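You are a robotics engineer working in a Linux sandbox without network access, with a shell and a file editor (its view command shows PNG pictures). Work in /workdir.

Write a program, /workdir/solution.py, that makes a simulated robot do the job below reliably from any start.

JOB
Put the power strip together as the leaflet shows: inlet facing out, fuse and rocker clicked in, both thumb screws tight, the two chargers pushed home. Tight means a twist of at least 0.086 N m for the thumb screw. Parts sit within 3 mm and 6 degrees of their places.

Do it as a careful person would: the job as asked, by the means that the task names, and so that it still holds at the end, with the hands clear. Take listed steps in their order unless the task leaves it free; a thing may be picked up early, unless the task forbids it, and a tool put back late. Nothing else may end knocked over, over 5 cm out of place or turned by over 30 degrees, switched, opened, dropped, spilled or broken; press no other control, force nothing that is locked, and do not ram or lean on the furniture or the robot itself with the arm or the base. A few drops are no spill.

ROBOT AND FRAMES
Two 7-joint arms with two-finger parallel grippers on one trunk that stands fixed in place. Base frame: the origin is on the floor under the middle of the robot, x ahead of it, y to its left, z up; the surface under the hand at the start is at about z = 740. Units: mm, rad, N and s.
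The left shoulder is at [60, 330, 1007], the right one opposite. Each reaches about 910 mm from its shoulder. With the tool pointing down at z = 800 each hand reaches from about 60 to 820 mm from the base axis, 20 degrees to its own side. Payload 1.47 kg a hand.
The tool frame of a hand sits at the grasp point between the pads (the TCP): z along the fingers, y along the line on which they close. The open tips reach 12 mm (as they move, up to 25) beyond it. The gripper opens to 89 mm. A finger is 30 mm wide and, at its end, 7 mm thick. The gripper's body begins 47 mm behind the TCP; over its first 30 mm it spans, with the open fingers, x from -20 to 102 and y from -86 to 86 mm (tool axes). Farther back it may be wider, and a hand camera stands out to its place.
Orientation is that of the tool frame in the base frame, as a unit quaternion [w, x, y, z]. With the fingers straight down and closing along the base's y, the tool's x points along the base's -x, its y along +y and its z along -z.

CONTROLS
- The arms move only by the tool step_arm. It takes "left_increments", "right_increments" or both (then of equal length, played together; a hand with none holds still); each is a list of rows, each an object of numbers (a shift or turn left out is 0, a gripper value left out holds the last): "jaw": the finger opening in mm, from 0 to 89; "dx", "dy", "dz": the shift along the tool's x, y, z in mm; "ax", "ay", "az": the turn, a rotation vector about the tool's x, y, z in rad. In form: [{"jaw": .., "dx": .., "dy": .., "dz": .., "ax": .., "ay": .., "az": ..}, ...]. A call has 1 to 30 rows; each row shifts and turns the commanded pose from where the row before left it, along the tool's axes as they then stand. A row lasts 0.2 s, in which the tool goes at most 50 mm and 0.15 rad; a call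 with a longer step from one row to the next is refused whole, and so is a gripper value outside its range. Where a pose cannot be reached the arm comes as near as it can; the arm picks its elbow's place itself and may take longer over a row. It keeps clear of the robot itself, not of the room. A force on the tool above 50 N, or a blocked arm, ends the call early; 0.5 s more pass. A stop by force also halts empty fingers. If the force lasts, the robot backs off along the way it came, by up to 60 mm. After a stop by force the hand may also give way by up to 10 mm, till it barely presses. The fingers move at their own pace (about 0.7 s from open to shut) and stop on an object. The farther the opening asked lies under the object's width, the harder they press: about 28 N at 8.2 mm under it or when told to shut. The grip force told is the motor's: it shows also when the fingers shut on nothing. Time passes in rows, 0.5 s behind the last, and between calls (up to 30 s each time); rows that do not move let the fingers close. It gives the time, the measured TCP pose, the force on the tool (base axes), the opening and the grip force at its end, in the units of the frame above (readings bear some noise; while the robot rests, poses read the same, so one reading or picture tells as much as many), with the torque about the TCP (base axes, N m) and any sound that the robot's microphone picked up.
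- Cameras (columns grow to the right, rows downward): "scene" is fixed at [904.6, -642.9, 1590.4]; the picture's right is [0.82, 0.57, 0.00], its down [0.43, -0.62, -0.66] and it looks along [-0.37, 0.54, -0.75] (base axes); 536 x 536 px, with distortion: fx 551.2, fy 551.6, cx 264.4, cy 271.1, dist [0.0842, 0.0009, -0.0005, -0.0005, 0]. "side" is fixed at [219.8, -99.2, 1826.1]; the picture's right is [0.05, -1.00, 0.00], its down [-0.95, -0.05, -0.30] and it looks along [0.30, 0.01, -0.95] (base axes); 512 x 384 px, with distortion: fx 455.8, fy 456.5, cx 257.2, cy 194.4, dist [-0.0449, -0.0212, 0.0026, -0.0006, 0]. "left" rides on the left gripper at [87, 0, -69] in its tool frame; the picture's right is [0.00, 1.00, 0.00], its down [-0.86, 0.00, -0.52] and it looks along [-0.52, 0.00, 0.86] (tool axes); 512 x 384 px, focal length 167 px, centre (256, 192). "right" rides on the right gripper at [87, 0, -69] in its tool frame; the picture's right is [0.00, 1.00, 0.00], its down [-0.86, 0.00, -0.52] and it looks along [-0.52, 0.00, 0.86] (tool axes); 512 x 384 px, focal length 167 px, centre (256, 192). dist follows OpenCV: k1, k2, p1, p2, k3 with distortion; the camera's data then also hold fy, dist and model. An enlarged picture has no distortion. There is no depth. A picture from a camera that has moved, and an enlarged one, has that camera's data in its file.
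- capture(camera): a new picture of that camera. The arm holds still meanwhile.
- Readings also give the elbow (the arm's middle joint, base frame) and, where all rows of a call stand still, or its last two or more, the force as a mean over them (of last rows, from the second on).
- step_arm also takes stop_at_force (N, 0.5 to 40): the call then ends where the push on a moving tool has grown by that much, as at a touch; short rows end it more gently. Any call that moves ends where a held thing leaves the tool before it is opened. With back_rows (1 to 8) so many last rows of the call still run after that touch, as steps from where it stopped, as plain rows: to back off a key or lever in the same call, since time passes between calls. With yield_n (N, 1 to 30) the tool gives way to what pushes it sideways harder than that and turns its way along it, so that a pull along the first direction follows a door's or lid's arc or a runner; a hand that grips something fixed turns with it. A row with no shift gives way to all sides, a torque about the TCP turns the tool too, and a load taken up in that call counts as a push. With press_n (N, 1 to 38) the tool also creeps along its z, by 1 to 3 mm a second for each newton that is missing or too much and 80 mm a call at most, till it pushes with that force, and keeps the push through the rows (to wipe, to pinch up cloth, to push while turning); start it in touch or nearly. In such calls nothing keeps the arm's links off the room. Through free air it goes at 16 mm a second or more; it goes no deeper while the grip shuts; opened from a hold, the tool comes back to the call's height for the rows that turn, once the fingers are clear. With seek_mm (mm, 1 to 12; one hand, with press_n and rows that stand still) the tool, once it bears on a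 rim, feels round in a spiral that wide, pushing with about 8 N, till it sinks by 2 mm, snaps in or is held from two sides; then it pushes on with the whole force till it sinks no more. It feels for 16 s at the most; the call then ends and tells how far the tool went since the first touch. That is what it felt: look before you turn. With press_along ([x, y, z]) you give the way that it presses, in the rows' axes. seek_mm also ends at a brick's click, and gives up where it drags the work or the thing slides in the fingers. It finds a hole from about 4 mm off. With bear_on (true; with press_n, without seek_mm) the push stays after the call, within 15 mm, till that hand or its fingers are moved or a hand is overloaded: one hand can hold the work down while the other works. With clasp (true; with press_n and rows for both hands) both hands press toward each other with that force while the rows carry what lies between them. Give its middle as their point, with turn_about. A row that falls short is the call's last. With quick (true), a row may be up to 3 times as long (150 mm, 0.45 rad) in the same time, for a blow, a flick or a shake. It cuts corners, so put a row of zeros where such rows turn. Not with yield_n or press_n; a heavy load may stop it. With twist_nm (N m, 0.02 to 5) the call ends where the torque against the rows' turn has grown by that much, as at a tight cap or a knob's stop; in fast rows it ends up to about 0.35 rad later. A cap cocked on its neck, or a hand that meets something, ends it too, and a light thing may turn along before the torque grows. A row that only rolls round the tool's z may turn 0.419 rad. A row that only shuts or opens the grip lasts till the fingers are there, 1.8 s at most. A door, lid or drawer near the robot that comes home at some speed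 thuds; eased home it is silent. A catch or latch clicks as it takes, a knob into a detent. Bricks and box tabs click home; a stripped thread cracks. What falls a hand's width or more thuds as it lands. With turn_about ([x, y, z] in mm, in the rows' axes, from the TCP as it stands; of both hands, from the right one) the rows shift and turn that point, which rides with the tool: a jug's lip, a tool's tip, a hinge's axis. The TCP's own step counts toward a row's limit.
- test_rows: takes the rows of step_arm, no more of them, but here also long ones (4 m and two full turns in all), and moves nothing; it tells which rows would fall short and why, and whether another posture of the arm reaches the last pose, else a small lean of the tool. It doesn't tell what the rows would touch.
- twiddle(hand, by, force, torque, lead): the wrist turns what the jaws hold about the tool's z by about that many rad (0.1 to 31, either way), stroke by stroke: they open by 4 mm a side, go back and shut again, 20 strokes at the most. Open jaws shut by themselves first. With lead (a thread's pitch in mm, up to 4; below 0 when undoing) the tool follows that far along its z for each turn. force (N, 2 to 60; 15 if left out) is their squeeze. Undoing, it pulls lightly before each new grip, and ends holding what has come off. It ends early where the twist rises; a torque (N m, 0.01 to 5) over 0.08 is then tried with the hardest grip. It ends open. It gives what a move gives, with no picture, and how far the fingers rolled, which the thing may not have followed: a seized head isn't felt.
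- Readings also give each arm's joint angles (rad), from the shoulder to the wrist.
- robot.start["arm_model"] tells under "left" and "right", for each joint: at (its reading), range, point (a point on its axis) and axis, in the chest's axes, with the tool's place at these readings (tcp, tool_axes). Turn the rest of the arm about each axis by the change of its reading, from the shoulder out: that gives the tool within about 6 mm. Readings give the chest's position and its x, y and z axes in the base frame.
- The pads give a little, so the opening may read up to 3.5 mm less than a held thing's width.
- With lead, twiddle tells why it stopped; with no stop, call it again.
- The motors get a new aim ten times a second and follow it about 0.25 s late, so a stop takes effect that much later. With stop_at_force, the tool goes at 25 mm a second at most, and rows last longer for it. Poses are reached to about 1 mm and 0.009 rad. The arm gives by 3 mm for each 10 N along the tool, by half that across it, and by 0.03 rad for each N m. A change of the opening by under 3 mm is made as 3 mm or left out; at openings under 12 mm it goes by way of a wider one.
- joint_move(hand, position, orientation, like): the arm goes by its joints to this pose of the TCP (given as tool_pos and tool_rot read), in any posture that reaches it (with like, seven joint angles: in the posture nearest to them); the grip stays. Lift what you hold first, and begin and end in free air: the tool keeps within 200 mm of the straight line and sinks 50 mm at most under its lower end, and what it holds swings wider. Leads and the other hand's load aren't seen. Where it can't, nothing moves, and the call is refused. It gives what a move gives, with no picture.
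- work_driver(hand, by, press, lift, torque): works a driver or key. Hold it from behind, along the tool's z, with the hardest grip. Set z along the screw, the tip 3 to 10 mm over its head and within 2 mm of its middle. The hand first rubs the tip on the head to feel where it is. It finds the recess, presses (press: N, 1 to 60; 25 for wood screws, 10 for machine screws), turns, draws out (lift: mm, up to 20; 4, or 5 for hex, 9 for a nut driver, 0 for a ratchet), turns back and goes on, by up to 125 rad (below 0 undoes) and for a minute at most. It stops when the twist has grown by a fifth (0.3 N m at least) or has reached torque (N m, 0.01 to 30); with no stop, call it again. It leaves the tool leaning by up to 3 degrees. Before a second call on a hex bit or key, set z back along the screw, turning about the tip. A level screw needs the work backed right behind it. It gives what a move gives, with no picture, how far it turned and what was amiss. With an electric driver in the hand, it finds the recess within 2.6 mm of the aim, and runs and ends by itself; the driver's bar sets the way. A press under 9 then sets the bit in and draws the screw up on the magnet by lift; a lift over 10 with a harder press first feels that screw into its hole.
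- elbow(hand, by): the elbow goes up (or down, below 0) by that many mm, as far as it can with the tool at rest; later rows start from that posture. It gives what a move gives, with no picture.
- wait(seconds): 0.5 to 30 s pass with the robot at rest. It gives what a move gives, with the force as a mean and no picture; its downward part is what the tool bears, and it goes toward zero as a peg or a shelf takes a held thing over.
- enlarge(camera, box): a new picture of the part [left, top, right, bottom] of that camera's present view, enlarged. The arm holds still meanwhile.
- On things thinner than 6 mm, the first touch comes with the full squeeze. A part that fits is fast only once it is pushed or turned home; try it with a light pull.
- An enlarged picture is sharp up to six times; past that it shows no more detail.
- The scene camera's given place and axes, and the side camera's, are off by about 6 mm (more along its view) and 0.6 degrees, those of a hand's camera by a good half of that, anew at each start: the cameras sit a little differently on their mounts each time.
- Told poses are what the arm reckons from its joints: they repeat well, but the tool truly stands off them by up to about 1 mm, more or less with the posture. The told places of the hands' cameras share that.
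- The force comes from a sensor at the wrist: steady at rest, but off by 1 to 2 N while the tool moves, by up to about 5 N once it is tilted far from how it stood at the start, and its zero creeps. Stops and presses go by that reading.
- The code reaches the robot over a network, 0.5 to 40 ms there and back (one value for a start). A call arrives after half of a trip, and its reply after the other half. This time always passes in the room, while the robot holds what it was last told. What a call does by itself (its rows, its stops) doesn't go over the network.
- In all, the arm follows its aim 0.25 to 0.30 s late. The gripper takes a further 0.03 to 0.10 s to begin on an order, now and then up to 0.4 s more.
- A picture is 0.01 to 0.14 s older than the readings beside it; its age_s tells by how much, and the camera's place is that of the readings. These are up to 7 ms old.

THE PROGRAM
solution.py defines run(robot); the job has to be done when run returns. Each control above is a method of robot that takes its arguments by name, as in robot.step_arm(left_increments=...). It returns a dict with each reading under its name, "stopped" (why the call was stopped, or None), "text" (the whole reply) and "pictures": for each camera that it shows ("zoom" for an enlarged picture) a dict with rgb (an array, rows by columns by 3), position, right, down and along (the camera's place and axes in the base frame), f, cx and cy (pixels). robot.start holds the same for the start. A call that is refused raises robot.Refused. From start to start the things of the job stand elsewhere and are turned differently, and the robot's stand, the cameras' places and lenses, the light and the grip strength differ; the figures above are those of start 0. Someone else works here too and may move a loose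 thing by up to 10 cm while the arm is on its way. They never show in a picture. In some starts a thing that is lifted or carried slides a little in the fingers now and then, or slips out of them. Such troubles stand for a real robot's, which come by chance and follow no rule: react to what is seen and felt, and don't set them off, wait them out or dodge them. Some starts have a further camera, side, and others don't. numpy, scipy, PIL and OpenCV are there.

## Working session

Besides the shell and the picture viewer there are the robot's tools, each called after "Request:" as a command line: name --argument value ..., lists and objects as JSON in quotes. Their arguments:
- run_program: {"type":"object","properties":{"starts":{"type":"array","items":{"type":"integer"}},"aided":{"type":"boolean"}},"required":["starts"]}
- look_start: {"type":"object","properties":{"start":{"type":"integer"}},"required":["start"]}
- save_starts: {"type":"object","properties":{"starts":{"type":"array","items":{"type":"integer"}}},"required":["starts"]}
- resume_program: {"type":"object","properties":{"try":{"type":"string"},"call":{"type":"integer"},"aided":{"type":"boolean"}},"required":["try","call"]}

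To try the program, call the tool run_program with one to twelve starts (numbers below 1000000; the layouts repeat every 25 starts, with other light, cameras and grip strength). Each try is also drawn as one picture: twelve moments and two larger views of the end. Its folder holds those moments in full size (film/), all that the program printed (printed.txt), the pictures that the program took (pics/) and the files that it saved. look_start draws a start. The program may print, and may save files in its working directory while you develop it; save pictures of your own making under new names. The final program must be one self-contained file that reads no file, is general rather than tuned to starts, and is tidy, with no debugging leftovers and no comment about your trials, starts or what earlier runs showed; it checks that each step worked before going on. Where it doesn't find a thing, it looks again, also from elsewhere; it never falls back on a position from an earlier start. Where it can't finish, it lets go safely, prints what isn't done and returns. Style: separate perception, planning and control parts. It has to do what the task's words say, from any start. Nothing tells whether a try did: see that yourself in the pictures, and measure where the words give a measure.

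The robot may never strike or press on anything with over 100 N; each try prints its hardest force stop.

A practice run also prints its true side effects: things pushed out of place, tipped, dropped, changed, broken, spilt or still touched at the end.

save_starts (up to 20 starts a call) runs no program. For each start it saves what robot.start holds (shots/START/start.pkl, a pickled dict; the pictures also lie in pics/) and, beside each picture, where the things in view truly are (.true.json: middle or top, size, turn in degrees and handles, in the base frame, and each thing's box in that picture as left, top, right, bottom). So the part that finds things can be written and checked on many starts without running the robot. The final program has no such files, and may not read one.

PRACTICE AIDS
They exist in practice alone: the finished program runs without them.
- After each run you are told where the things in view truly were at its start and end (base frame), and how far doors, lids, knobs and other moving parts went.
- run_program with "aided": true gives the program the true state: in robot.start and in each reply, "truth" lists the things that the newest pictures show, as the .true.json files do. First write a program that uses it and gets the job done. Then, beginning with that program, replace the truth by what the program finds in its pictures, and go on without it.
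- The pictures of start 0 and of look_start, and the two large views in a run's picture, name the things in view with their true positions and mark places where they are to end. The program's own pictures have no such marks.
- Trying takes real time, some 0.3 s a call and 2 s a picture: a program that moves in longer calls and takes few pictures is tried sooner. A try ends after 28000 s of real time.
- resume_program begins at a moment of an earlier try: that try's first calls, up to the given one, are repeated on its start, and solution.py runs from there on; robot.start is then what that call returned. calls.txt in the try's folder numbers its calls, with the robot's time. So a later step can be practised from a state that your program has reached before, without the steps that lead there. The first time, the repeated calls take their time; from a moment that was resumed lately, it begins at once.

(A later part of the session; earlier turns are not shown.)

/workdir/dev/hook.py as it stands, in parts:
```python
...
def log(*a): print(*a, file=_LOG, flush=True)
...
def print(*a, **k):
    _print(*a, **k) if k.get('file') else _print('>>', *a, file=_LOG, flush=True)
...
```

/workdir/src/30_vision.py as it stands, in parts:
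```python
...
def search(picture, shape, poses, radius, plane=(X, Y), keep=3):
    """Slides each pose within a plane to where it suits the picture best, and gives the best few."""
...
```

View /workdir/runs/029_start1518/film.png

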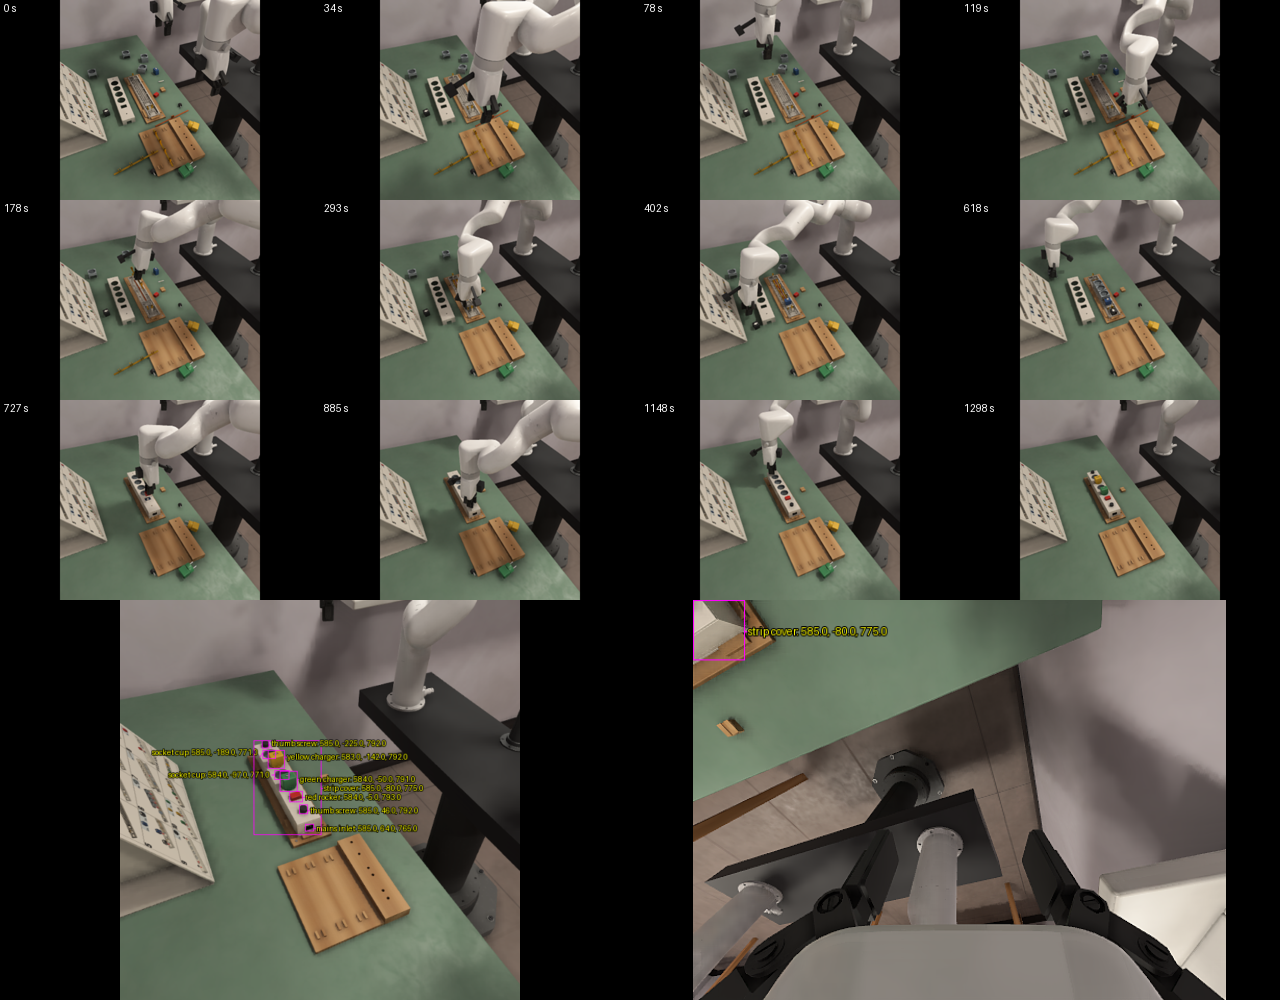

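```bash
cd /workdir && sed -n 700,772p runs/029_start1511/log.txt | cut -c1-200; cat dev/pic.py
```

```text
  misfit [-0.03 -0.29  0.17  0.06]
  #556 t869.8 step l n1 j {'stop_at_force': 5} [584.4  -3.8 820.4] F [-0.4  0.3  0.7] w 26.5 0.0 
  #557 t895.1 twid l n0 j {'by': 16, 'force': 15, 'torque': 0.12, 'lead': 0.7} [584.5  -3.8 820. ] F [-0.4  0.4  0.9] w 26.5 0.0  fingers rolled: 4.869 strokes: 4 stopped: the twist at the wrist rose 
  TRUE mains inlet [585.  15. 765. -90.   0.]
  TRUE thumb screw [ 585.   -3.  792. -163.    0.]
  fit#558 locate cover e0.86 c0.98 seen0.27 d [-0.36  0.18 -0.02] [-0.02  0.05 -0.23] at [ 584.43 -129.25  775.48] 
  fit#559 inspect thumb screw e0.75 c1.00 seen0.93 d [0.31 0.24 0.06] [ 0.02 -0.01 -0.01] at [584.84  -3.01 791.99] 0.75/0.78/0.77
  misfit [-0.24  0.31  0.07  0.02]
  #560 t897.3 step l n5 j  [584.1  -4.1 864.8] F [-0.5  0.4  0.5] w 26.5 0.1 
  #561 t899.0 step l n4 j89.0  [584.2  -4.2 864.9] F [-0.4  0.4  0.8] w 88.9 0.0 
== state 13 call 561 cpu 204
STEP 13 thumb screw
 plan thumb screw [566.67  62.15 751.96] 2.5s ('left', 'w', 3.8, 'lean', 30, 60, 'cost', 17.76, False, array([-3.25,  0.  , 28.59]))
  #562 t905.9 join l n0 j  [565.8  79.4 825.1] F [-0.4  0.4  0.9] w 88.9 0.1 dq 0.01
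  fit#563 follow thumb screw e0.71 c0.83 seen1.00 d [-0.11 -0.23 -0.23] [-0.04  0.01  0.01] at [566.57  61.92 751.73] 
  #564 t908.1 step l n4 j17.8  [566.6  79.4 824.7] F [-0.1  0.6  1. ] w 17.7 0.1 
  #565 t908.9 step l n1 j  [566.6  79.4 824.7] F [-0.2  0.6  1.1] w 17.7 0.2 
  #566 t911.6 step l n11 j {'stop_at_force': 5} [565.8  78.2 774.4] F [-0.1  0.2  1.1] w 17.7 0.1 
  #567 t912.8 step l n2 j0.0  [565.8  79.3 774.7] F [-0.2  0.3  1.9] w 3.6 25.1 
  #568 t914.5 step l n5 j  [566.1  78.7 814.5] F [0.  0.2 1.4] w 3.6 24.8 
  TRUE thumb screw [ 567.   62.  792. -162.  180.]
  fit#569 held thumb screw e0.57 c0.00 seen0.29 d [-1.    0.04  0.01] [-0.09  0.06  0.09] at [566.97  60.53 791.89] 0.57/0.53
>> thumb screw: the thumb screw isn't made out between the fingers
  FORGET thumb screw [567.  62. 791.] assemble
  #570 t916.1 step l n4 j  [565.6  78.4 843.6] F [0.2 0.1 0.9] w 3.6 25.1 
  #571 t917.2 join l n0 j  [459.3  37.  825.3] F [0.2 0.1 1. ] w 3.6 24.8 dq 0.01
  #572 t922.6 step l n30 j {'stop_at_force': 3.5} [459.5  37.4 774.5] F [0.  0.4 1.4] w 3.6 25.7  stopped in row 24 (left hand): force
  #573 t923.8 step l n2 j15.6  [459.6  37.4 774.5] F [-0.2  0.5  1.2] w 16.1 0.0 
  #574 t925.3 step l n5 j  [458.5  38.  819.1] F [0.  0.3 1.3] w 16.1 0.0 
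  #575 t927.3 step l n4 j89.0  [459.3  37.9 818.9] F [-0.1  0.1  1.3] w 88.9 0.1 
  #576 t929.4 join l n0 j  [493.1  78.6 987.6] F [-0.2  0.   1.1] w 88.9 0.1 dq 0.17
  TRUE thumb screw [ 460.   20.  752. -162.  180.]
  fit#581 rescan green charger e0.65 c0.92 seen1.00 d [-0.22 -0.19 -0.23] [-0.04 -0.02  0.41] at [436.34 182.59 757.47] 
  ident#582 green charger e0.66 c0.91 seen1.00 s0.62 [436. 183. 757.] [ 0.98 -0.   -0.17]
  fit#583 rescan yellow charger e0.71 c0.91 seen1.00 d [-0.86  0.25 -0.7 ] [ 0.   -0.04  0.18] at [429.07 120.28 757.55] 
  ident#584 yellow charger e0.72 c0.92 seen1.00 s0.68 [429. 120. 758.] [ 0.98  0.   -0.17]
  ident#585 thumb screw e0.81 c0.98 seen1.00 s0.80 [459.  20. 752.] [ 0.  0. -1.]
  #586 t936.5 join l n0 j  [458.4  22.3 865.7] F [0.5 0.4 0.9] w 88.9 0.0 dq 0.04
  #588 t939.4 join l n0 j  [462.   20.5 866.1] F [-0.1  0.3  1. ] w 88.9 0.2 dq 0.04
  #590 t942.2 join l n0 j  [458.8  18.3 865.2] F [-0.1  0.3  1. ] w 88.9 0.0 dq 0.04
  fit#587 study thumb screw e0.70 c0.70 seen1.00 d [ 0.89 -0.16  0.03] [  0.01  -0.   -12.69] at [460.12  20.19 752.  ] 
  fit#589 study thumb screw e0.81 c0.47 seen1.00 d [ 0.89 -0.16  0.03] [  0.01  -0.   -12.69] at [460.12  20.19 752.  ] 
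  fit#591 study thumb screw e0.69 c0.66 seen1.00 d [ 0.89 -0.16  0.03] [  0.01  -0.   -12.69] at [460.12  20.19 752.  ] 
  STUDIED thumb screw s0.56 kept True [460.12  20.19 752.  ] -75 180 12s
== state 13b call 591 cpu 223
STEP 13 thumb screw
 plan thumb screw [460.12  20.19 752.  ] 2.7s ('right', 'w', 3.8, 'lean', 30, 60, 'cost', 17.72, False, array([-3.25,  0.  , 28.59]))
  #592 t958.8 join l n0 j  [ 289.7  469.7 1019.3] F [0.2 0.3 1. ] w 88.9 0.0 dq 0.02
  #593 t961.4 join r n0 j  [464.    3.5 825.2] F [-0.4 -0.2  0.2] w 88.9 0.0 dq 0.01
  TRUE thumb screw [ 453.  -48.  752. -172.  180.]
  fit#594 follow yellow charger e0.62 c0.89 seen1.00 d [2.25 0.32 1.14] [0.05 0.2  1.18] at [431.3  120.61 758.66] 
  TRUE thumb screw [ 450.  -77.  752. -177.  180.]
  fit#595 tight thumb screw e0.00 c0.00 seen0.00 d [0. 0. 0.] [0. 0. 0.] at [460.12  20.19 752.  ] 
  #596 t963.6 join r n0 j  [389.    0.6 896.7] F [ 0.1 -0.7 -0.1] w 88.9 0.1 dq 0.04
  fit#601 rescan green charger e0.61 c0.93 seen1.00 d [1.39 0.02 0.13] [ 0.02 -0.   -1.04] at [437.7  182.65 757.62] 
  ident#602 green charger e0.61 c0.94 seen1.00 s0.58 [438. 183. 758.] [ 0.98  0.   -0.17]
  fit#603 rescan yellow charger e0.61 c0.97 seen1.00 d [-0.17 -0.37 -0.75] [-0.07 -0.16 -1.31] at [431.14 120.23 757.91] 
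  ident#604 yellow charger e0.63 c0.99 seen1.00 s0.62 [431. 120. 758.] [ 0.98 -0.   -0.17]
  fit#605 tight thumb screw e0.00 c0.00 seen0.00 d [0. 0. 0.] [0. 0. 0.] at [460.12  20.19 752.  ] 
  FORGET thumb screw [460.  20. 752.] look_over
  ident#606 thumb screw e0.71 c0.92 seen1.00 s0.67 [450. -77. 752.] [ 0.  0. -1.]
  #607 t970.8 join r n0 j  [449.7 -75.7 865.4] F [-0.4 -0.3  0. ] w 88.9 0.0 dq 0.07
  #609 t973.6 join r n0 j  [452.6 -77.6 866.5] F [-0.4 -0.2  0.2] w 88.9 0.1 dq 0.07
  #611 t976.5 join r n0 j  [449.4 -79.7 865.7] F [-0.3 -0.6  0.3] w 88.9 0.2 dq 0.07
  fit#608 study thumb screw e0.72 c0.76 seen1.00 d [ 0.29  0.45 -0.04] [ 0.01  0.01 63.47] at [450.61 -76.9  752.  ] 
  fit#610 study thumb screw e0.86 c0.57 seen1.00 d [ 0.29  0.45 -0.04] [ 0.01  0.01 63.47] at [450.61 -76.9  752.  ] 
  fit#612 study thumb screw e0.66 c0.71 seen1.00 d [ 0.29  0.45 -0.04] [ 0.01  0.01 63.47] at [450.61 -76.9  752.  ] 
  STUDIED thumb screw s0.60 kept True [450.61 -76.9  752.  ] 15 180 10s
>> thumb screw: a part isn't where it was
  #613 t987.9 step r n5 j  [449.6 -79.9 910.4] F [-0.2 -0.2 -0.2] w 88.9 0.0 
  #614 t990.5 join r n0 j  [375.6 -79.8 986.9] F [-0.4 -0.4  0.2] w 88.9 0.1 dq 0.02
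  ident#619 green charger e0.61 c0.91 seen1.00 s0.57 [438. 184. 758.] [ 0.98  0.   -0.17]
  fit#620 rescan yellow charger e0.65 c0.98 seen1.00 d [0.36 0.59 0.07] [0.01 0.09 0.27] at [431.48 120.79 757.98] 
#!/usr/bin/env python3
# dev/pic.py RUNGLOB cols scale call...   (call 'pN' = panorama from N..N+3) -> v/a.png
import glob,cv2,numpy as np,sys
R=glob.glob(f'/workdir/runs/{sys.argv[1]}*')[0];cols,sc=int(sys.argv[2]),float(sys.argv[3])
ns=[int(l.split()[0]) for l in open(R+'/calls.txt') if 'enlarge' in l];fs=sorted(glob.glob(R+'/pics/*_zoom.png'),key=lambda f:int(f.split('/')[-1][:-9]));F=dict(zip(ns[-len(fs):],fs));L=[]
for a in sys.argv[4:]:
    if a[0]=='p': n=int(a[1:]);t=[cv2.imread(F[n+k]) for k in range(4)];im=np.vstack([np.hstack(t[:2]),np.hstack(t[2:])])
    elif a[0]=='f': im=cv2.imread(glob.glob(f'{R}/f{int(a[1:]):04d}_*')[0])
    else: im=cv2.imread(F[int(a)])
    im=cv2.resize(im,(int(512*sc),int(384*sc)),interpolation=cv2.INTER_AREA);cv2.putText(im,a,(3,im.shape[0]-5),0,.5,(255,255,0),1);L.append(im)
while len(L)%cols:L.append(np.zeros_like(L[0]))
cv2.imwrite('/workdir/v/a.png',np.vstack([np.hstack(L[i:i+cols]) for i in range(0,len(L),cols)]))
```

```bash
cd /workdir && sed -n 773,850p runs/029_start1511/log.txt | grep -v "^  #" | cut -c1-170; dev/pic.py '029*1511' 2 0.9 569 f569
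```

```text
  ident#621 yellow charger e0.66 c0.98 seen1.00 s0.65 [431. 121. 758.] [ 0.99 -0.   -0.17]
  fit#622 tight thumb screw e0.96 c1.00 seen1.00 d [-0.11  0.01  0.07] [-0. -0. -0.] at [450.5  -76.89 752.07] 
== state 13c call 622 cpu 244
STEP 13 thumb screw
 plan thumb screw [450.5  -76.89 752.07] 3.3s ('right', 'w', 3.8, 'lean', 30, 60, 'cost', 17.66, False, array([-3.25,  0.  , 28.59]))
  fit#624 tight thumb screw e0.86 c0.75 seen1.00 d [ 0.01 -0.54  0.64] [ 0.01  0.03 -0.  ] at [450.51 -77.42 752.7 ] 
  TRUE thumb screw [ 450.  -77.  782. -175.  179.]
  fit#630 held thumb screw e0.66 c0.34 seen0.22 d [ 1.59  0.02 -3.7 ] [-0.16 -6.51  0.04] at [452.19 -80.4  784.82] 0.50/0.66
  TRUE thumb screw [462. -20. 779.  65. 174.]
  fit#633 held thumb screw e0.54 c0.47 seen0.29 d [-0.05  0.81  0.02] [ 0.05 -0.01 -0.05] at [459.1  -19.5  781.25] 0.54/0.44
 plan thumb screw [459.16 -21.2  752.  ] 3.5s ('right', 'w', 3.8, 'lean', 30, 60, 'cost', 17.78, False, array([-3.25,  0.  , 28.59]))
  TRUE thumb screw [461. -22. 752.  65. 180.]
  fit#640 follow thumb screw e0.77 c0.90 seen1.00 d [ 1.82 -0.07  0.4 ] [ 0.03 -0.02 -0.01] at [460.97 -21.28 752.4 ] 
  TRUE thumb screw [461. -22. 783.  66. 180.]
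  fit#646 held thumb screw e0.61 c0.42 seen0.24 d [ 1.71 -0.17 -3.77] [-1.5  -7.58  0.39] at [457.6  -21.68 784.6 ] 0.53/0.61
  TRUE thumb screw [462. -21. 779.  66. 173.]
  fit#648 held thumb screw e0.71 c0.46 seen0.24 d [-2.45 -0.05  3.46] [ 0.07 -2.3  -0.  ] at [462.65 -20.78 779.39] 0.62/0.71
  TRUE thumb screw [458. -20. 782.  66. 171.]
  fit#650 held thumb screw e0.73 c0.54 seen0.24 d [ 0.06  0.07 -0.07] [ 0.06  0.01 -0.05] at [459.11 -20.25 782.  ] 0.73/0.68
 plan thumb screw [458.65 -20.57 752.  ] 2.9s ('right', 'w', 3.8, 'lean', 30, 60, 'cost', 17.78, False, array([-3.25,  0.  , 28.59]))
  TRUE thumb screw [456. -20. 752.  66. 180.]
  fit#657 follow thumb screw e0.78 c0.84 seen1.00 d [-2.3   0.29  0.43] [ 0.03 -0.02 -0.01] at [456.36 -20.28 752.43] 
  TRUE thumb screw [455. -21. 781.  66. 179.]
  fit#663 held thumb screw e0.60 c0.30 seen0.28 d [-0.33 -0.08 -0.1 ] [ 0.04  0.01 -0.05] at [456.32 -20.37 781.7 ] 0.60/0.56
  TRUE thumb screw [440. -43. 779.   0.  90.]
  fit#668 held thumb screw e0.71 c0.52 seen0.26 d [ 0.09  0.11 -0.16] [ 0.01 -0.   -0.01] at [439.82 -43.71 779.08] 0.71/0.76
 plan thumb screw [439.37 -44.22 748.88] 2.7s ('right', 'w', 18.0, 'lean', 0, 90, 'cost', 5.14, True, array([-17.  ,   0.  ,  18.96]))
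  TRUE thumb screw [438. -44. 749.   0.  90.]
  fit#676 follow thumb screw e0.77 c0.98 seen1.00 d [-1.24  0.13  0.27] [ 0.02 -0.   -0.51] at [438.13 -44.09 749.14] 
  TRUE thumb screw [438. -44. 779.   0.  90.]
```

View /workdir/v/a.png

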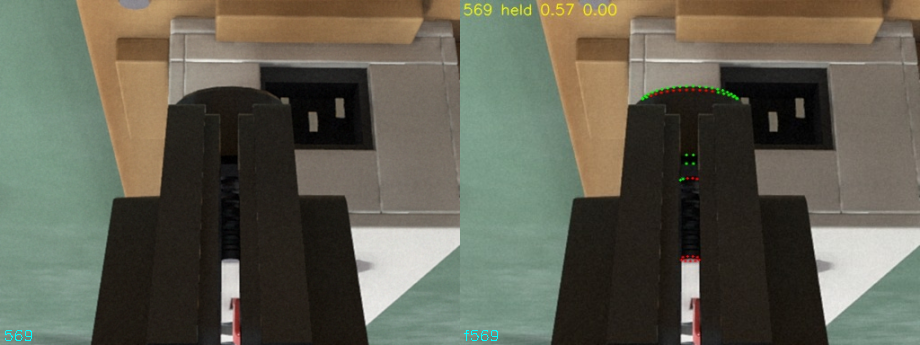

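```bash
cd /workdir && cat src/30_vision.py
```

```text
# ======================================================================================================================
# Perception
# ======================================================================================================================

EDGE_DIRECTIONS = 8
TABLE_RGB = np.array([92, 115, 92], np.float32)
COLOURS = {
    "table": lambda r, b, light: (np.hypot(r + 0.21, b + 0.21) < 0.1) & (light > -1.2),
    "wood": lambda r, b, light: within(r, 0.08, 0.43) & within(b, -0.72, -0.28),
    "copper": lambda r, b, light: (r > 0.41) & within(r + b, -0.3, 0.15),
    "yellow": lambda r, b, light: (r > -0.12) & (r + b < -0.48) & (b < -0.55),
    "red": lambda r, b, light: r + b > 0.17,
    "blue": lambda r, b, light: (b - r > 0.25) & (b > 0.05),
    "green": lambda r, b, light: (r < -0.38) & (b < -0.26),
    "grey": lambda r, b, light: within(r + b, -0.26, 0.03) & within(r - b, -0.17, -0.012) & (light > -1.3),
    "white": lambda r, b, light: within(r + b, -0.26, 0.05) & within(r - b, 0.06, 0.26) & (light > -0.45),
    "black": lambda r, b, light: within(r + b, -0.27, 0.1) & within(r - b, -0.02, 0.18) & (light < -0.2),
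    "steel": lambda r, b, light: within(r + b, -0.3, 0.08) & within(r - b, -0.04, 0.2) & (light > -0.8),
    "print": lambda r, b, light: (r + b > -0.26) & (light > 0),
}
GLARE = 248


@dataclass
class Estimate:
    """A pose, the covariance of a nudge of it, and how well the picture bears it out (0 to 1)."""
    pose: np.ndarray
    covariance: np.ndarray
    edges: float = 0.0
    colour: float = 0.0
    seen: float = 0.0

    @property
    def score(self):
        return self.edges * (0.25 + 0.75 * self.colour)

    @property
    def plausible(self):
        """Whether it will do for a thing that is expected there; glare and shade may take much of its colour."""
        return self.score > 0.3 or (self.edges > 0.55 and self.colour > 0.15)


def covariance_of(shift, degrees):
    return np.diag(np.r_[np.ones(3) * shift, np.ones(3) * degrees * DEG] ** 2)


class Picture:
    """A hand camera's picture, its geometry, and the edges and colours in it."""

    def __init__(self, raw, tool, camera_in_tool, balance):
        self.rgb, self.balance = np.ascontiguousarray(raw["rgb"]), balance
        self.size = np.array(self.rgb.shape[1::-1])
        self.focal, self.centre = raw["f"], np.array([raw["cx"], raw["cy"]]) - 0.5
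        self.tool, self.pose = tool, tool @ camera_in_tool
        self.eye = self.pose[:3, 3]
        self.smooth = cv2.GaussianBlur(self.rgb.astype(np.float32), (0, 0), 0.8)
        self.obstacles = []
        self._masks = {}

    def project(self, points):
        local = (points - self.eye) @ self.pose[:3, :3]
        return self.centre + self.focal * local[..., :2] / np.maximum(local[..., 2:], 1)

    def on_level(self, pixels, height):
        """Where the pixels' rays reach a height."""
        slopes = (np.asarray(pixels) - self.centre) / self.focal
        rays = slopes @ self.pose[:3, :2].T + self.pose[:3, 2]
        return self.eye + rays * (height - self.eye[2]) / np.minimum(rays[..., 2:], -0.01)

    def scale_at(self, point):
        """Pixels per mm."""
        return self.focal / max((point - self.eye) @ self.pose[:3, 2], 1)

    def contains(self, pixels, margin=3):
        return ((pixels >= margin) & (pixels < self.size - 1 - margin)).all(-1)

    def hidden(self, points, obstacles):
        """Whether each point lies behind one of these shapes, each given with its pose and a margin."""
        hidden = np.zeros(len(points), bool)
        for shape, pose, grown in obstacles:
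            hidden |= shape.hides(carry(inverse(pose), points), carry(inverse(pose), self.eye), grown)
        return hidden

    def shows(self, points):
        return self.contains(self.project(points)) & ~self.hidden(points, self.obstacles)

    def slopes(self, points, normals, pivot):
        """How the points' pixels move along their normals with a nudge about the pivot."""
        moves = np.concatenate([np.broadcast_to(np.eye(3), (len(points), 3, 3)),
                                np.cross(np.eye(3), (points - pivot)[:, None])], 1)
        return dot(self.project(points[:, None] + 1e-4 * moves) - self.project(points)[:, None], normals[:, None]) * 1e4

    def outline(self, shape, pose, most):
        """A shape's visible edge points, their pixels and normals, and the share of its edges that they are."""
        points, tangents = shape.edges_facing(carry(inverse(pose), self.eye))
        ahead, points = carry(pose, points + tangents), carry(pose, points)
        pixels = self.project(points)
        along, inside = self.project(ahead) - pixels, self.contains(pixels)
        index = np.flatnonzero(inside & (length(np.cross(ahead - points, unit(points - self.eye))) > 0.3))
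        index = index[some_of(len(index), most)]
        bare = index[~self.hidden(points[index], [(shape, pose, -0.01)])]
        index = bare[self.shows(points[bare])]
        return (points[index], pixels[index], unit(along[index])[:, ::-1] * [1, -1],
                inside.mean() * len(index) / max(len(bare), 1))

    def surface(self, shape, pose, most):
        points, normals, colours = shape.faces
        facing = dot(normals, unit(carry(inverse(pose), self.eye) - points)) > 0.35
        points = carry(pose, points)
        index = np.flatnonzero(facing & self.contains(self.project(points)))
        index = index[some_of(len(index), most)]
        index = index[~self.hidden(points[index], [(shape, pose, -0.01), *self.obstacles])]
        return points[index], colours[index]

    def silhouette(self, solids, pose, grown):
        mask = np.zeros(self.rgb.shape[:2], np.uint8)
        for solid in solids:
            corners = corners_of(replace(solid, low=solid.low - grown, high=solid.high + grown))
            cv2.fillConvexPoly(mask, cv2.convexHull(np.int32(np.rint(self.project(carry(pose, corners))))), 1)
        return mask > 0

    def edges_across(self, pixels, normals, reach):
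        """Places and strengths (0 to 1) of the edges met along each normal, to a fraction of a pixel."""
        steps = np.arange(-reach - 2, reach + 3)
        grid = pixels[:, None] + steps[:, None] * normals[:, None]
        beside = (normals[:, ::-1] * [1, -1])[:, None]
        profile = sum(cv2.remap(self.smooth, (grid + k * beside).astype(np.float32), None, cv2.INTER_LINEAR,
                                borderMode=cv2.BORDER_REPLICATE) for k in (-2, 0, 2)) / 3
        slope = length(profile[:, 2:] - profile[:, :-2]) / 2
        before, at, after = slope[:, :-2], slope[:, 1:-1], slope[:, 2:]
        peak = (at >= before) & (at > after)
        places = steps[2:-2] + peak * 0.5 * (before - after) / np.minimum(before - 2 * at + after, -1e-6)
        return places, peak * at ** 2 / (at ** 2 + 40)

    @cached_property
    def edge_distances(self):
        """For each direction, every pixel's distance to the nearest edge of about that direction."""
        levels = cv2.GaussianBlur(np.sqrt(self.smooth + 8) * 40, (0, 0), 0.7)
        dx, dy = cv2.Sobel(levels, cv2.CV_32F, 1, 0), cv2.Sobel(levels, cv2.CV_32F, 0, 1)
        low = 30 + 1.5 * np.median(np.hypot(dx[::4, ::4], dy[::4, ::4]))
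        rows, columns = np.nonzero(cv2.Canny(dx.astype(np.int16), dy.astype(np.int16), low, 1.5 * low, L2gradient=True))
        doubled = np.angle(((dx[rows, columns] + 1j * dy[rows, columns]) ** 2).sum(1))
        distances = np.empty((EDGE_DIRECTIONS, *self.rgb.shape[:2]), np.float32)
        for k in range(EDGE_DIRECTIONS):
            alike = np.cos(doubled - 2 * np.pi * k / EDGE_DIRECTIONS) > 0.68
            blank = np.ones(self.rgb.shape[:2], np.uint8)
            blank[rows[alike], columns[alike]] = 0
            distances[k] = np.minimum(cv2.distanceTransform(blank, cv2.DIST_L2, 3), 99)
        return distances

    def _indices(self, pixels):
        whole = np.clip(np.rint(pixels), 0, self.size - 1).astype(np.int32)
        return whole[..., 1], whole[..., 0]

    def edge_support(self, pixels, normals, tolerance):
        """The share of the points (second last axis) that lie on edges of their own direction."""
        directions = np.rint(heading(normals.T) / np.pi * EDGE_DIRECTIONS).astype(int) % EDGE_DIRECTIONS
        distances = self.edge_distances[(directions, *self._indices(pixels))]
        return np.clip(1.5 - distances / tolerance, 0, 1).mean(-1)

    def colour_support(self, pixels, colours):
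        """The share of the points (second last axis) that have their colour; small patches count for more."""
        rows, columns = self._indices(pixels)
        names, counts = np.unique(colours, return_counts=True)
        shares = [self.mask(name)[rows[..., colours == name], columns[..., colours == name]].mean(-1) for name in names]
        return np.average(shares, axis=0, weights=np.sqrt(counts))

    @cached_property
    def tints(self):
        """Logs of red over green, of blue over green and of the brightness over the table's."""
        red, green, blue = cv2.split(np.log(cv2.blur(self.smooth, (3, 3)) * self.balance + 6))
        return red - green, blue - green, np.maximum(np.maximum(red, green), blue) - np.log(TABLE_RGB[1] + 6)

    def mask(self, colour):
        if colour not in self._masks:
            self._masks[colour] = COLOURS[colour](*self.tints)
            if colour == "white":
                self._masks[colour] |= (self.smooth.max(2) > GLARE) & (self.smooth.min(2) > 0.9 * GLARE)
        return self._masks[colour]


def rater(picture, shape, pose, axes, most=220):
    """A function that rates shifts of a pose along the axes by how they suit the picture, within a tolerance in mm."""
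    edges, _, normals, seen = picture.outline(shape, pose, most)
    faces, colours = picture.surface(shape, pose, most // 3)
    if len(edges) < 8 or not len(faces):
        return lambda shifts, tolerance: np.zeros(len(shifts))
    points, scale = np.vstack([edges, faces]), picture.scale_at(edges.mean(0))
    pixels = picture.project(points).astype(np.float32)
    flows = np.array([picture.project(points + axis) - pixels for axis in axes], np.float32)

    def rate(shifts, tolerance):
        moved = pixels + np.tensordot(shifts.astype(np.float32), flows, 1)
        return (picture.edge_support(moved[:, :len(edges)], normals, max(2.5, tolerance * scale))
                * (0.25 + picture.colour_support(moved[:, len(edges):], colours)) * seen ** 0.25)

    return rate


def grid(pitch, *spans):
    """Shifts in steps of a pitch, each way along each axis as far as its span."""
    steps = [pitch * np.arange(-np.ceil(span / pitch), np.ceil(span / pitch) + 1) for span in spans]
    return np.stack(np.meshgrid(*steps), -1).reshape(-1, len(spans))


def search(picture, shape, poses, radius, plane=(X, Y), keep=3):
    """Slides each pose within a plane to where it suits the picture best, and gives the best few."""
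    found = []
    for pose in poses:
        rate, scale, span, best = rater(picture, shape, pose, plane), picture.scale_at(pose[:3, 3]), radius, np.zeros(2)
        while True:
            pitch = max(span / 5, 1.5 / scale)
            shifts = best + grid(pitch, span, span)
            scores = rate(shifts, 0.7 * pitch)
            best, span = shifts[scores.argmax()], pitch
            if pitch * scale < 2:
                break
        found.append((scores.max(), shifted(pose, best @ plane)))
    return [pose for score, pose in sorted(found, key=lambda item: -item[0])[:keep] if score]


def step_to_edges(places, strengths, slopes, reach, pose, prior):
    """The nudge that brings edge points, which move with it by these slopes, onto edges near them, and its weight."""
    prior_weight = np.linalg.inv(prior.covariance)
    pull, step = prior_weight @ offset(prior.pose, pose), np.zeros(6)
    for blur in np.geomspace(0.5 * reach, 0.3 * reach, 4):
        odds = strengths * np.exp(-0.5 * ((places - (slopes @ step)[:, None]) / blur) ** 2)
        total = odds.sum(1) + 1e-9
        weighted = slopes.T * (total / (total + 0.3) * min(1.5, 120 / len(slopes)))
        weight = weighted @ slopes + prior_weight
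        step = np.linalg.solve(weight, weighted @ (dot(odds, places) / total) + pull)
    return step, weight


def fit(picture, shape, pose, prior):
    """Draws the shape's edges onto the picture's, from a pose nearby, weighed against a prior estimate.

    A printed mark alone tells which way a thing faces: the fit is poor if that is amiss, and unsure if it is hidden."""
    for reach in (6, 4, 3, 2):
        points, pixels, normals, seen = picture.outline(shape, pose, 900)
        if len(points) < 8:
            return Estimate(prior.pose, prior.covariance)
        slopes = picture.slopes(points, normals, pose[:3, 3])
        step, weight = step_to_edges(*picture.edges_across(pixels, normals, reach), slopes, reach, pose, prior)
        printed, pose = shape.printed(carry(inverse(pose), points)), nudged(pose, step)
    pixels = pixels + normals * (slopes @ step)[:, None]
    edges = picture.edge_support(pixels, normals, 1.6)
    if printed.sum() > 8:
        edges = min(edges, 1.5 * picture.edge_support(pixels[printed], normals[printed], 2.5) - 0.25)
    elif len(shape.printed_outline):
        edges *= 0.7
    faces, colours = picture.surface(shape, pose, 300)
    return Estimate(pose, np.linalg.inv(weight), edges,
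                    picture.colour_support(picture.project(faces), colours) if len(faces) else 0.0, seen)


def best_fit(picture, shape, poses, radius, covariance, plane=(X, Y), keep=3):
    """The best of the fits that begin within a radius of these poses."""
    fits = [fit(picture, shape, pose, Estimate(pose, covariance))
            for pose in search(picture, shape, poses, radius, plane, keep)]
    return max(fits, key=lambda estimate: estimate.score, default=Estimate(poses[0], covariance))


def plainest(margin, *estimates):
    """The best of some fits, given from the most expected to the least: each has to beat the one before by a margin."""
    return estimates[np.argmax([estimate.edges - margin * rank for rank, estimate in enumerate(estimates)])]


def search_views(pictures, shape, poses, keep):
    """Shifts each pose to where it suits pictures from several sides best, and gives the best few."""
    found = []
    for pose in poses:
        rates, best = [rater(picture, shape, pose, np.eye(3), 120) for picture in pictures], np.zeros(3)
        for pitch, spans in ((6, (12, 12, 24)), (2, (4, 4, 4))):
            shifts = best + grid(pitch, *spans)
            scores = sum(rate(shifts, 0.7 * pitch) for rate in rates)
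            best = shifts[scores.argmax()]
        found.append((scores.max(), shifted(pose, best)))
    return [pose for _, pose in sorted(found, key=lambda item: -item[0])[:keep]]


def fit_views(pictures, shape, pose):
    """Fits a shape to pictures from several sides at once. Each rates it with some leeway for its camera's place."""
    for reach in (12, 10, 8, 6, 6, 4, 4, 3):
        terms = [(*picture.edges_across(pixels, normals, reach), picture.slopes(points, normals, pose[:3, 3]))
                 for picture in pictures for points, pixels, normals, _ in [picture.outline(shape, pose, 250)]
                 if len(points)]
        if terms:
            prior = Estimate(pose, covariance_of(3, 5))
            pose = nudged(pose, step_to_edges(*map(np.vstack, zip(*terms)), reach, pose, prior)[0])
    prior = Estimate(pose, covariance_of(0.1, 0.1))
    marks = np.array([(e.edges, e.colour, e.seen) for e in (fit(picture, shape, pose, prior) for picture in pictures)])
    return Estimate(pose, prior.covariance, *np.average(marks, axis=0, weights=marks[:, 2] + 0.1))


class Camera:
    """A hand's camera. It learns its place on the hand from pictures of the fingers."""

    def __init__(self, robot, arm):
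        self.robot, self.arm = robot, arm
        self.in_tool, self.doubt = CAMERA_IN_TOOL, covariance_of(6, 0.6)
        self.told_offsets, self.last_tool = [], None
        self.balance = np.ones(3, np.float32)

    def picture_from(self, raw):
        """The told place of the camera is steadier than the tool's readings, so the tool's pose is taken from it."""
        axes = Rotation.from_matrix(np.array([raw["right"], raw["down"], raw["along"]]).T).as_matrix()
        told = frame(axes, raw["position"])
        self.told_offsets.append(offset(inverse(self.arm.pose) @ told, CAMERA_IN_TOOL))
        tool = told @ inverse(nudged(CAMERA_IN_TOOL, np.median(self.told_offsets, 0)))
        picture, self.last_tool = Picture(raw, tool, self.in_tool, self.balance), tool
        opening = round(self.arm.opening)
        picture.obstacles = [(hand_shape(opening, opening, with_camera=False), tool @ FINGER_AXES, 0.6)]
        return picture

    def _enlarge(self, centre, zoom):
        half = np.array([256, 192]) / zoom
        centre = np.clip(centre, half, (512, 384) - half)
        reply = self.robot.enlarge(camera=self.arm.hand, box=np.r_[centre - half, centre + half].tolist())
        return reply["pictures"]["zoom"]

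    def picture(self, centre, zoom):
        return self.picture_from(self._enlarge(centre, zoom))

    def panorama(self):
        """The view ahead of the fingers, put together from four enlarged pictures."""
        tiles = [[self._enlarge((column, row), 256 / 88) for column in (168, 344)] for row in (66, 198)]
        rgb = np.vstack([np.hstack([tile["rgb"] for tile in row]) for row in tiles])
        return self.picture_from({**tiles[0][0], "rgb": rgb})

    def faces(self, point):
        x, y, z = carry(inverse(self.arm.pose @ self.in_tool), point)
        return abs(x) < 1.3 * z and -1.05 * z < y < 0.7 * z

    def picture_of(self, points, margin, least_zoom=1.0):
        """A picture as large as will hold the points, with a margin in mm around them."""
        local = carry(inverse(self.arm.pose @ self.in_tool), np.reshape(points, (-1, 3)))
        scale = 167.4 / np.maximum(local[:, 2:], 20)
        low = np.maximum(((local[:, :2] - margin) * scale).min(0), (-256, -192))
        high = np.minimum(((local[:, :2] + margin) * scale).max(0), (256, 120))
        zoom = np.clip(((512, 384) / np.maximum(high - low, 1)).min(), least_zoom, 6)
        return self.picture((low + high) / 2 + (256, 192), zoom)

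    def learn_colours(self, picture):
        """Takes the table, the commonest greenish colour, as the reference."""
        pixels = picture.smooth[::3, ::3].reshape(-1, 3)
        tints = np.log((pixels[:, ::2] + 6) / (pixels[:, 1:2] + 6))
        greenish = (tints.sum(1) < -0.25) & (tints.max(1) < -0.03)
        self.balance = TABLE_RGB / np.median(pixels[greenish], 0)

    def learn_place(self, picture):
        """Corrects the camera's place by where the fingers show. Tells whether they were made out."""
        shape, expected = finger_shape(self.arm.opening), picture.tool @ FINGER_AXES
        picture.obstacles = []
        axes = np.kron(np.eye(2), picture.tool[:3, :3])
        prior = Estimate(expected, axes @ self.doubt @ axes.T)
        leeway = min(2.5 * np.sqrt(self.doubt[:3, :3].trace()), 12)
        poses = [shifted(expected, depth * picture.pose[:3, 2]) for depth in spread(-leeway, leeway, 2)]
        seen = max((fit(picture, shape, pose, prior)
                    for pose in search(picture, shape, poses, leeway, picture.pose[:3, :2].T)),
                   key=lambda estimate: estimate.edges, default=prior)
        if seen.edges < 0.3:
            return False
        self.in_tool = FINGER_AXES @ inverse(seen.pose) @ picture.pose
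        self.doubt = axes.T @ seen.covariance @ axes
        return True

    def study_fingers(self):
        """Refines the camera's place by pictures of the fingertips: of each alone, once it is roughly known."""
        tip = corners_of(box(16, around(self.arm.opening / 2 + 5, 6), around(fingertip(self.arm.opening) - 8, 8), ""))
        tips = [tip, tip * [1, -1, 1]]
        for points in tips if self.doubt[:3, :3].trace() < 4 and self.arm.opening > 20 else [np.vstack(tips)]:
            self.learn_place(self.picture_of(carry(self.arm.pose, points), 2 + np.sqrt(self.doubt[:3, :3].trace())))
```

```bash
cd /workdir && python3 - <<'E'
import glob,re,collections,numpy as np
D=collections.defaultdict(list)
for f in glob.glob('runs/02[4589]_*/log.txt'):
    w=None
    for l in open(f):
        m=re.search(r"plan .*'w', ([\d.]+)",l)
        if m: w=m.group(1)
        m=re.search(r'held (.*) e([\d.]+) c([\d.]+) seen([\d.]+)',l)
        if m: D[m.group(1),w].append([float(m.group(i)) for i in (2,3,4)])
for k in sorted(D):
    a=np.array(D[k]);print(k,len(a),'e',np.percentile(a[:,0],(0,10,50)).round(2),'c',np.percentile(a[:,1],(0,10,50)).round(2),'seen',np.percentile(a[:,2],(0,10,50)).round(2))
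E
sed -n 215,236p runs/029_start1513/log.txt | cut -c1-190; echo; sed -n 785,803p runs/029_start1522/log.txt | cut -c1-190; echo;  sed -n 366,384p runs/029_start1518/log.txt | cut -c1-190
```

```text
('cover', '10.0') 13 e [0.92 0.92 0.94] c [0.96 0.98 0.98] seen [0.8  0.8  0.84]
('cover', '58.0') 137 e [0.74 0.79 0.85] c [0.81 0.92 0.96] seen [0.41 0.43 0.48]
('earth bar', '13.5') 130 e [0.67 0.81 0.9 ] c [0.4  0.73 0.88] seen [0.64 0.69 0.73]
('earth bar', '2.6') 3 e [0.93 0.93 0.93] c [0.92 0.92 0.93] seen [0.29 0.29 0.29]
('fuse', '32.0') 125 e [0.5  0.62 0.72] c [0.7  0.82 0.89] seen [0.81 0.82 0.83]
('fuse', '6.3') 2 e [0.83 0.84 0.86] c [0.42 0.44 0.55] seen [0.6 0.6 0.6]
('green charger', '25.6') 12 e [0.75 0.78 0.8 ] c [0.88 0.88 0.94] seen [0.8  0.81 0.82]
('green charger', '36.0') 112 e [0.33 0.68 0.79] c [0.33 0.72 0.92] seen [0.58 0.77 0.86]
('green charger', '64.0') 12 e [0.72 0.74 0.76] c [0.73 0.86 0.88] seen [0.79 0.79 0.84]
('inlet', '26.0') 123 e [0.53 0.79 0.91] c [0.27 0.57 0.64] seen [0.48 0.69 0.69]
('rail', '8.5') 290 e [0.63 0.74 0.82] c [0.71 0.84 0.95] seen [0.83 0.87 0.91]
('rocker', '18.0') 126 e [0.82 0.87 0.9 ] c [0.7 0.8 1. ] seen [0.45 0.51 0.53]
('rocker', '26.0') 4 e [0.8  0.8  0.84] c [0.66 0.76 1.  ] seen [0.65 0.65 0.65]
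('socket cup', '42.0') 21 e [0.64 0.68 0.71] c [0.68 0.76 0.88] seen [0.76 0.83 0.87]
('socket cup', '44.0') 530 e [0.55 0.65 0.7 ] c [0.44 0.74 0.91] seen [0.8  0.85 0.87]
('switch block', '22.0') 117 e [0.78 0.87 0.91] c [0.62 0.71 0.76] seen [0.63 0.64 0.65]
('switch block', '30.0') 3 e [0.79 0.8  0.82] c [1. 1. 1.] seen [0.66 0.66 0.66]
('thumb screw', '18.0') 242 e [0.69 0.76 0.82] c [0.36 0.61 0.88] seen [0.7  0.72 0.76]
('thumb screw', '24.0') 19 e [0.68 0.7  0.77] c [0.46 0.53 0.78] seen [0.77 0.77 0.81]
('thumb screw', '3.8') 11 e [0.54 0.57 0.71] c [0.   0.3  0.47] seen [0.22 0.24 0.28]
('yellow charger', '36.0') 132 e [0.31 0.67 0.81] c [0.21 0.82 0.96] seen [0.65 0.78 0.86]
  #219 t246.1 step l n5 j89.0  [619.8 -47.5 835.3] F [-0.2  0.   0.4] w 88.9 0.0 
  TRUE brass contact rail [626. -70. 763.  90.   0.]
  fit#220 locate base e0.78 c0.64 seen0.81 d [-0.11  0.04  0.64] [-0.03  0.01  0.01] at [634.96 -31.18 747.64] 
  fit#221 inspect rail e0.72 c0.63 seen0.98 d [ 0.05 -0.41  0.  ] [-0.01  0.01  0.04] at [625.39 -70.56 763.66] 0.72/0.67
  fit#221 inspect rail e0.72 c0.63 seen0.98 d [ 0.05 -0.41  0.  ] [-0.01  0.01  0.04] at [625.39 -70.56 763.66] 0.72/0.72/0.74
  misfit [0.41 0.05 0.01 0.04]
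== state 3 call 221 cpu 109
STEP 3 fuse
 plan fuse [519.39 -31.41 752.48] 44.9s ('left', 'w', 32.0, 'lean', 0, 0, 'cost', 4.65, True, array([ 0.  ,  0.  , 22.35]))
  #222 t271.6 join l n0 j  [519.4 -31.1 825.2] F [-0.1  0.2 -0.7] w 88.9 0.0 dq 0.01
  fit#223 follow fuse e0.69 c0.98 seen1.00 d [0.76 1.27 1.1 ] [ 0.   -0.01 -0.05] at [520.15 -30.13 753.58] 
  fit#224 follow socket cup e0.91 c1.00 seen1.00 d [0.73 1.09 0.58] [-0.06  0.01 -0.01] at [529.04 -89.98 759.04] 
  fit#225 tight rocker e0.79 c1.00 seen1.00 d [ 0.51  1.81 -0.07] [ 0.01 -0.   -0.17] at [520.06  53.37 747.92] 
  #226 t273.6 step l n3 j46.0  [519.6 -31.3 825.2] F [ 0.3  0.  -0.3] w 46.1 0.0 
  #227 t274.4 step l n1 j  [519.9 -30.4 825.1] F [ 0.  -0.2 -0.1] w 46.1 0.1 
  #228 t276.9 step l n10 j {'stop_at_force': 5} [519.9 -30.5 775.5] F [-0.3  0.  -0.1] w 46.1 0.1 
  #229 t278.4 step l n3 j0.0  [519.9 -30.4 776.7] F [-0.6  0.4  2.7] w 32.0 27.2 
  #230 t279.8 step l n4 j  [519.8 -29.6 805.6] F [-0.4  0.2 -0.2] w 32.0 27.6 
  TRUE cartridge fuse [520. -29. 782. -90.   0.]
  fit#231 held fuse e0.84 c1.00 seen0.82 d [ 0.31 -0.01 -0.11] [ 0.11 24.    0.02] at [519.89 -29.88 783.32] 0.75/0.84
>> fuse: the fuse can't be set down as it sits in the fingers
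  FORGET fuse [520. -30. 783.] assemble

  #591 t1107.5 step r n3 j50.0  [436.3 -69.6 829.8] F [0.2 0.4 0.3] w 50.0 0.0 
  #592 t1108.2 step r n1 j  [436.2 -69.5 829.9] F [0.3 0.4 0.2] w 50.0 0.1 
  #593 t1111.0 step r n11 j {'stop_at_force': 5} [436.5 -70.1 780.2] F [0.4 0.7 0.1] w 50.0 0.1 
  #594 t1112.5 step r n4 j0.0  [435.8 -69.8 780.4] F [0.5 0.6 0.1] w 35.9 28.1 
  #595 t1113.9 step r n4 j  [435.8 -70.1 810.4] F [ 0.3  0.6 -0.3] w 35.9 27.8 
  TRUE yellow charger [400. -67. 788.  -7. 100.]
  fit#596 held yellow charger e0.72 c0.98 seen0.91 d [0.83 0.2  0.01] [-0.2   1.52  0.33] at [400.12 -67.44 788.52] 0.65/0.72/0.72
  #597 t1115.2 join r n0 j  [435.2 -69.8 850.6] F [0.4 0.9 0. ] w 35.9 27.3 dq 0.04
  #598 t1120.4 join r n0 j  [ 534.8 -220.8  943.5] F [ 0.5 -0.3  0.3] w 35.9 27.8 dq 0.03
  #599 t1121.2 join r n0 j  [ 534.6 -219.9  903.3] F [0.7 0.  0.5] w 35.9 28.2 dq 0.02
  TRUE yellow charger [ 535. -192.  872.  -90.    1.]
  fit#600 held yellow charger e0.64 c0.98 seen0.91 d [-0.03 -0.03  0.11] [ 0.01  0.03 -0.01] at [ 534.84 -191.2   872.26] 0.64/0.68/0.46
  fit#601 locate cover e0.89 c0.76 seen0.50 d [ 0.31  0.41 -0.  ] [ 0.05 -0.    0.01] at [ 534.55 -129.6   775.5 ] 
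  #602 t1124.2 step r n9 j {'stop_at_force': 5} [ 534.5 -219.7  859.8] F [ 0.6 -0.2  0.3] w 35.9 27.6 
  TRUE yellow charger [ 535. -191.  828.  -90.    1.]
  fit#603 held yellow charger e0.31 c0.21 seen0.91 d [-16.77   0.82   0.93] [  1.74 -23.8   -1.19] at [ 534.05 -186.12  844.94] 0.15/0.31/0.25
>> yellow charger: the yellow charger isn't made out between the fingers
  FORGET yellow charger [ 535. -191.  829.] assemble
  #604 t1126.1 step r n5 j  [ 534.4 -219.3  903.3] F [ 0.3 -0.3  0.5] w 35.9 27.7 

  #337 t391.3 step r n4 j89.0  [585.2  -4.9 842.4] F [0.1 0.2 0. ] w 88.8 0.1 
  TRUE switch block [585.  -4. 772.  90.   0.]
  fit#338 locate base e0.74 c0.66 seen0.60 d [0.17 0.03 0.03] [ 0.01 -0.02 -0.02] at [584.65 -80.92 747.03] 
  fit#339 inspect switch block e0.89 c0.85 seen0.86 d [ 0.35  0.02 -0.03] [-0.   -0.09  0.03] at [584.9  -4.9 772. ] 0.89/0.90/0.89
  misfit [-0.02  0.35 -0.03  0.09]
== state 5 call 339 cpu 126
STEP 5 inlet
 plan inlet [782.44 -34.4  752.67] 10.5s ('right', 'w', 26.0, 'lean', 15, 15, 'cost', 2.19, True, array([-0.  ,  0.  , 30.38]))
  #340 t396.1 join r n0 j  [774.5 -36.3 842.2] F [-0.2  0.3  0.3] w 88.8 0.0 dq 0.03
  fit#342 follow inlet e0.91 c0.95 seen1.00 d [ 0.53 -0.09 -0.41] [ 0.06 -0.09  0.25] at [782.96 -34.49 752.27] 
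  #343 t398.0 step r n3 j40.0  [774.7 -35.6 841.8] F [-0.2  0.2  0.4] w 40.0 0.0 
  #344 t398.7 step r n1 j  [774.7 -35.5 841.8] F [0.1 0.3 0.3] w 40.0 0.2 
  #345 t401.9 step r n13 j {'stop_at_force': 5} [775.3 -35.8 781. ] F [-0.2  0.4  0.7] w 40.0 0.0 
  #346 t403.5 step r n3 j0.0  [775.2 -35.6 781.1] F [-0.2  0.5  0.4] w 0.0 22.3 
  #347 t405.1 step r n3 j40.0  [775.2 -35.6 781.1] F [-0.3  0.5  0.4] w 40.0 0.1 
>> inlet: the fingers shut to 0.0 mm, not on the inlet
  #348 t407.1 step r n7 j  [775.4 -35.3 842.7] F [-0.1  0.4  0.5] w 40.0 0.2 
  #349 t408.7 step r n3 j89.0  [775.4 -35.4 842.5] F [-0.2  0.6  0.3] w 88.8 0.1 
  #350 t409.9 join r n0 j  [701.7 -35.3 986.5] F [-0.1  0.  -0.1] w 88.8 0.2 dq 0.03
```

```bash
cd /workdir && dev/pic.py '029*1522' 2 0.8 600 f600 603 f603 && cp v/a.png v/b.png && dev/pic.py '029*1513' 2 0.8 231 f231; sed -n 385,392p runs/029_start1518/log.txt | grep inlet | cut -c1-190; grep -H "held .*charger e0.[0-5]" runs/02*/log.txt | cut -c1-190
```

```text
  TRUE mains inlet [ 762.   59.  752. -169.    0.]
  fit#357 rescan inlet e-0.25 c0.00 seen1.00 d [0.32 0.23 0.23] [-0.01  0.05 -0.03] at [783.28 -34.26 752.5 ] 
  FORGET inlet [783. -34. 752.] look_over
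  ident#358 inlet e0.92 c0.95 seen1.00 s0.89 [762.  58. 752.] [0. 0. 1.]
runs/022_start1415/log.txt:  fit#686 held green charger e0.59 c0.83 seen0.85 d [ 0.57  0.03 -2.08] [ 0.6   1.53 -0.34] at [537.2  -60.34 789.06] 0.48/0.59
runs/022_start1415/log.txt:  fit#688 held green charger e0.59 c0.78 seen0.85 d [ 0.06 -0.03 -0.08] [-0.51 -0.01  0.67] at [537.84  58.37 787.06] 0.59/0.62
runs/022_start1415/log.txt:  fit#771 held green charger e0.58 c0.80 seen0.85 d [ 1.55 -0.03 -1.5 ] [-1.06  1.55 -0.44] at [537.95  59.03 789.34] 0.52/0.58
runs/022_start1431/log.txt:  fit#594 held yellow charger e0.50 c0.80 seen0.85 d [-0.15  0.08  0.23] [-0.    0.1   0.02] at [ 534.57 -140.37  827.89] 0.50/0.49
runs/024_start1433/log.txt:  fit#826 held yellow charger e0.59 c0.57 seen0.85 d [ 1.07 -0.14 -1.75] [ 0.02  1.08 -0.07] at [679.29  39.44 789.68] 0.51/0.59
runs/024_start1440/log.txt:  fit#833 held green charger e0.50 c0.79 seen0.75 d [-5.63  0.3  -4.19] [-0.91  6.25  0.26] at [625.21  64.39 833.08] 0.12/0.50
runs/024_start1440/log.txt:  fit#838 held green charger e0.51 c0.75 seen0.77 d [-7.83 -0.1   5.46] [-0.27 -3.35 -0.63] at [ 683.1  -100.4   839.71] 0.44/0.51
runs/024_start1440/log.txt:  fit#840 held green charger e0.33 c0.72 seen0.77 d [0.03 0.17 0.03] [0.18 0.08 0.43] at [683.75 -99.92 848.48] 0.33/0.39
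runs/024_start1440/log.txt:  fit#843 held green charger e0.47 c0.82 seen0.86 d [-7.73  0.03  4.9 ] [-2.01 -7.04 -0.82] at [684.27 -99.66 820.21] 0.35/0.47
runs/024_start1440/log.txt:  fit#846 held green charger e0.40 c0.79 seen0.90 d [ 2.87 -0.14  0.91] [ 0.29  3.9  -0.82] at [ 683.85 -102.25  831.5 ] 0.29/0.40
runs/024_start1447/log.txt:  fit#661 held yellow charger e0.31 c0.59 seen0.96 d [-15.65   0.27  12.33] [  0.77 -21.15  -0.7 ] at [ 535.2  -176.41  840.69] 0.24/0.31
runs/025_start1465/log.txt:  fit#722 held green charger e0.34 c0.74 seen0.90 d [-1.64 -0.33 -6.98] [0.71 5.55 0.59] at [626.89  61.16 833.29] 0.10/0.34/0.18
runs/028_start1483/log.txt:  fit#830 held yellow charger e0.59 c0.60 seen0.85 d [ 1.33 -0.05 -0.04] [-0.17 -0.06 -0.46] at [678.76  37.06 789.61] 0.59/0.64/0.41
runs/029_start1522/log.txt:  fit#603 held yellow charger e0.31 c0.21 seen0.91 d [-16.77   0.82   0.93] [  1.74 -23.8   -1.19] at [ 534.05 -186.12  844.94] 0.15/0.31/0.25
```

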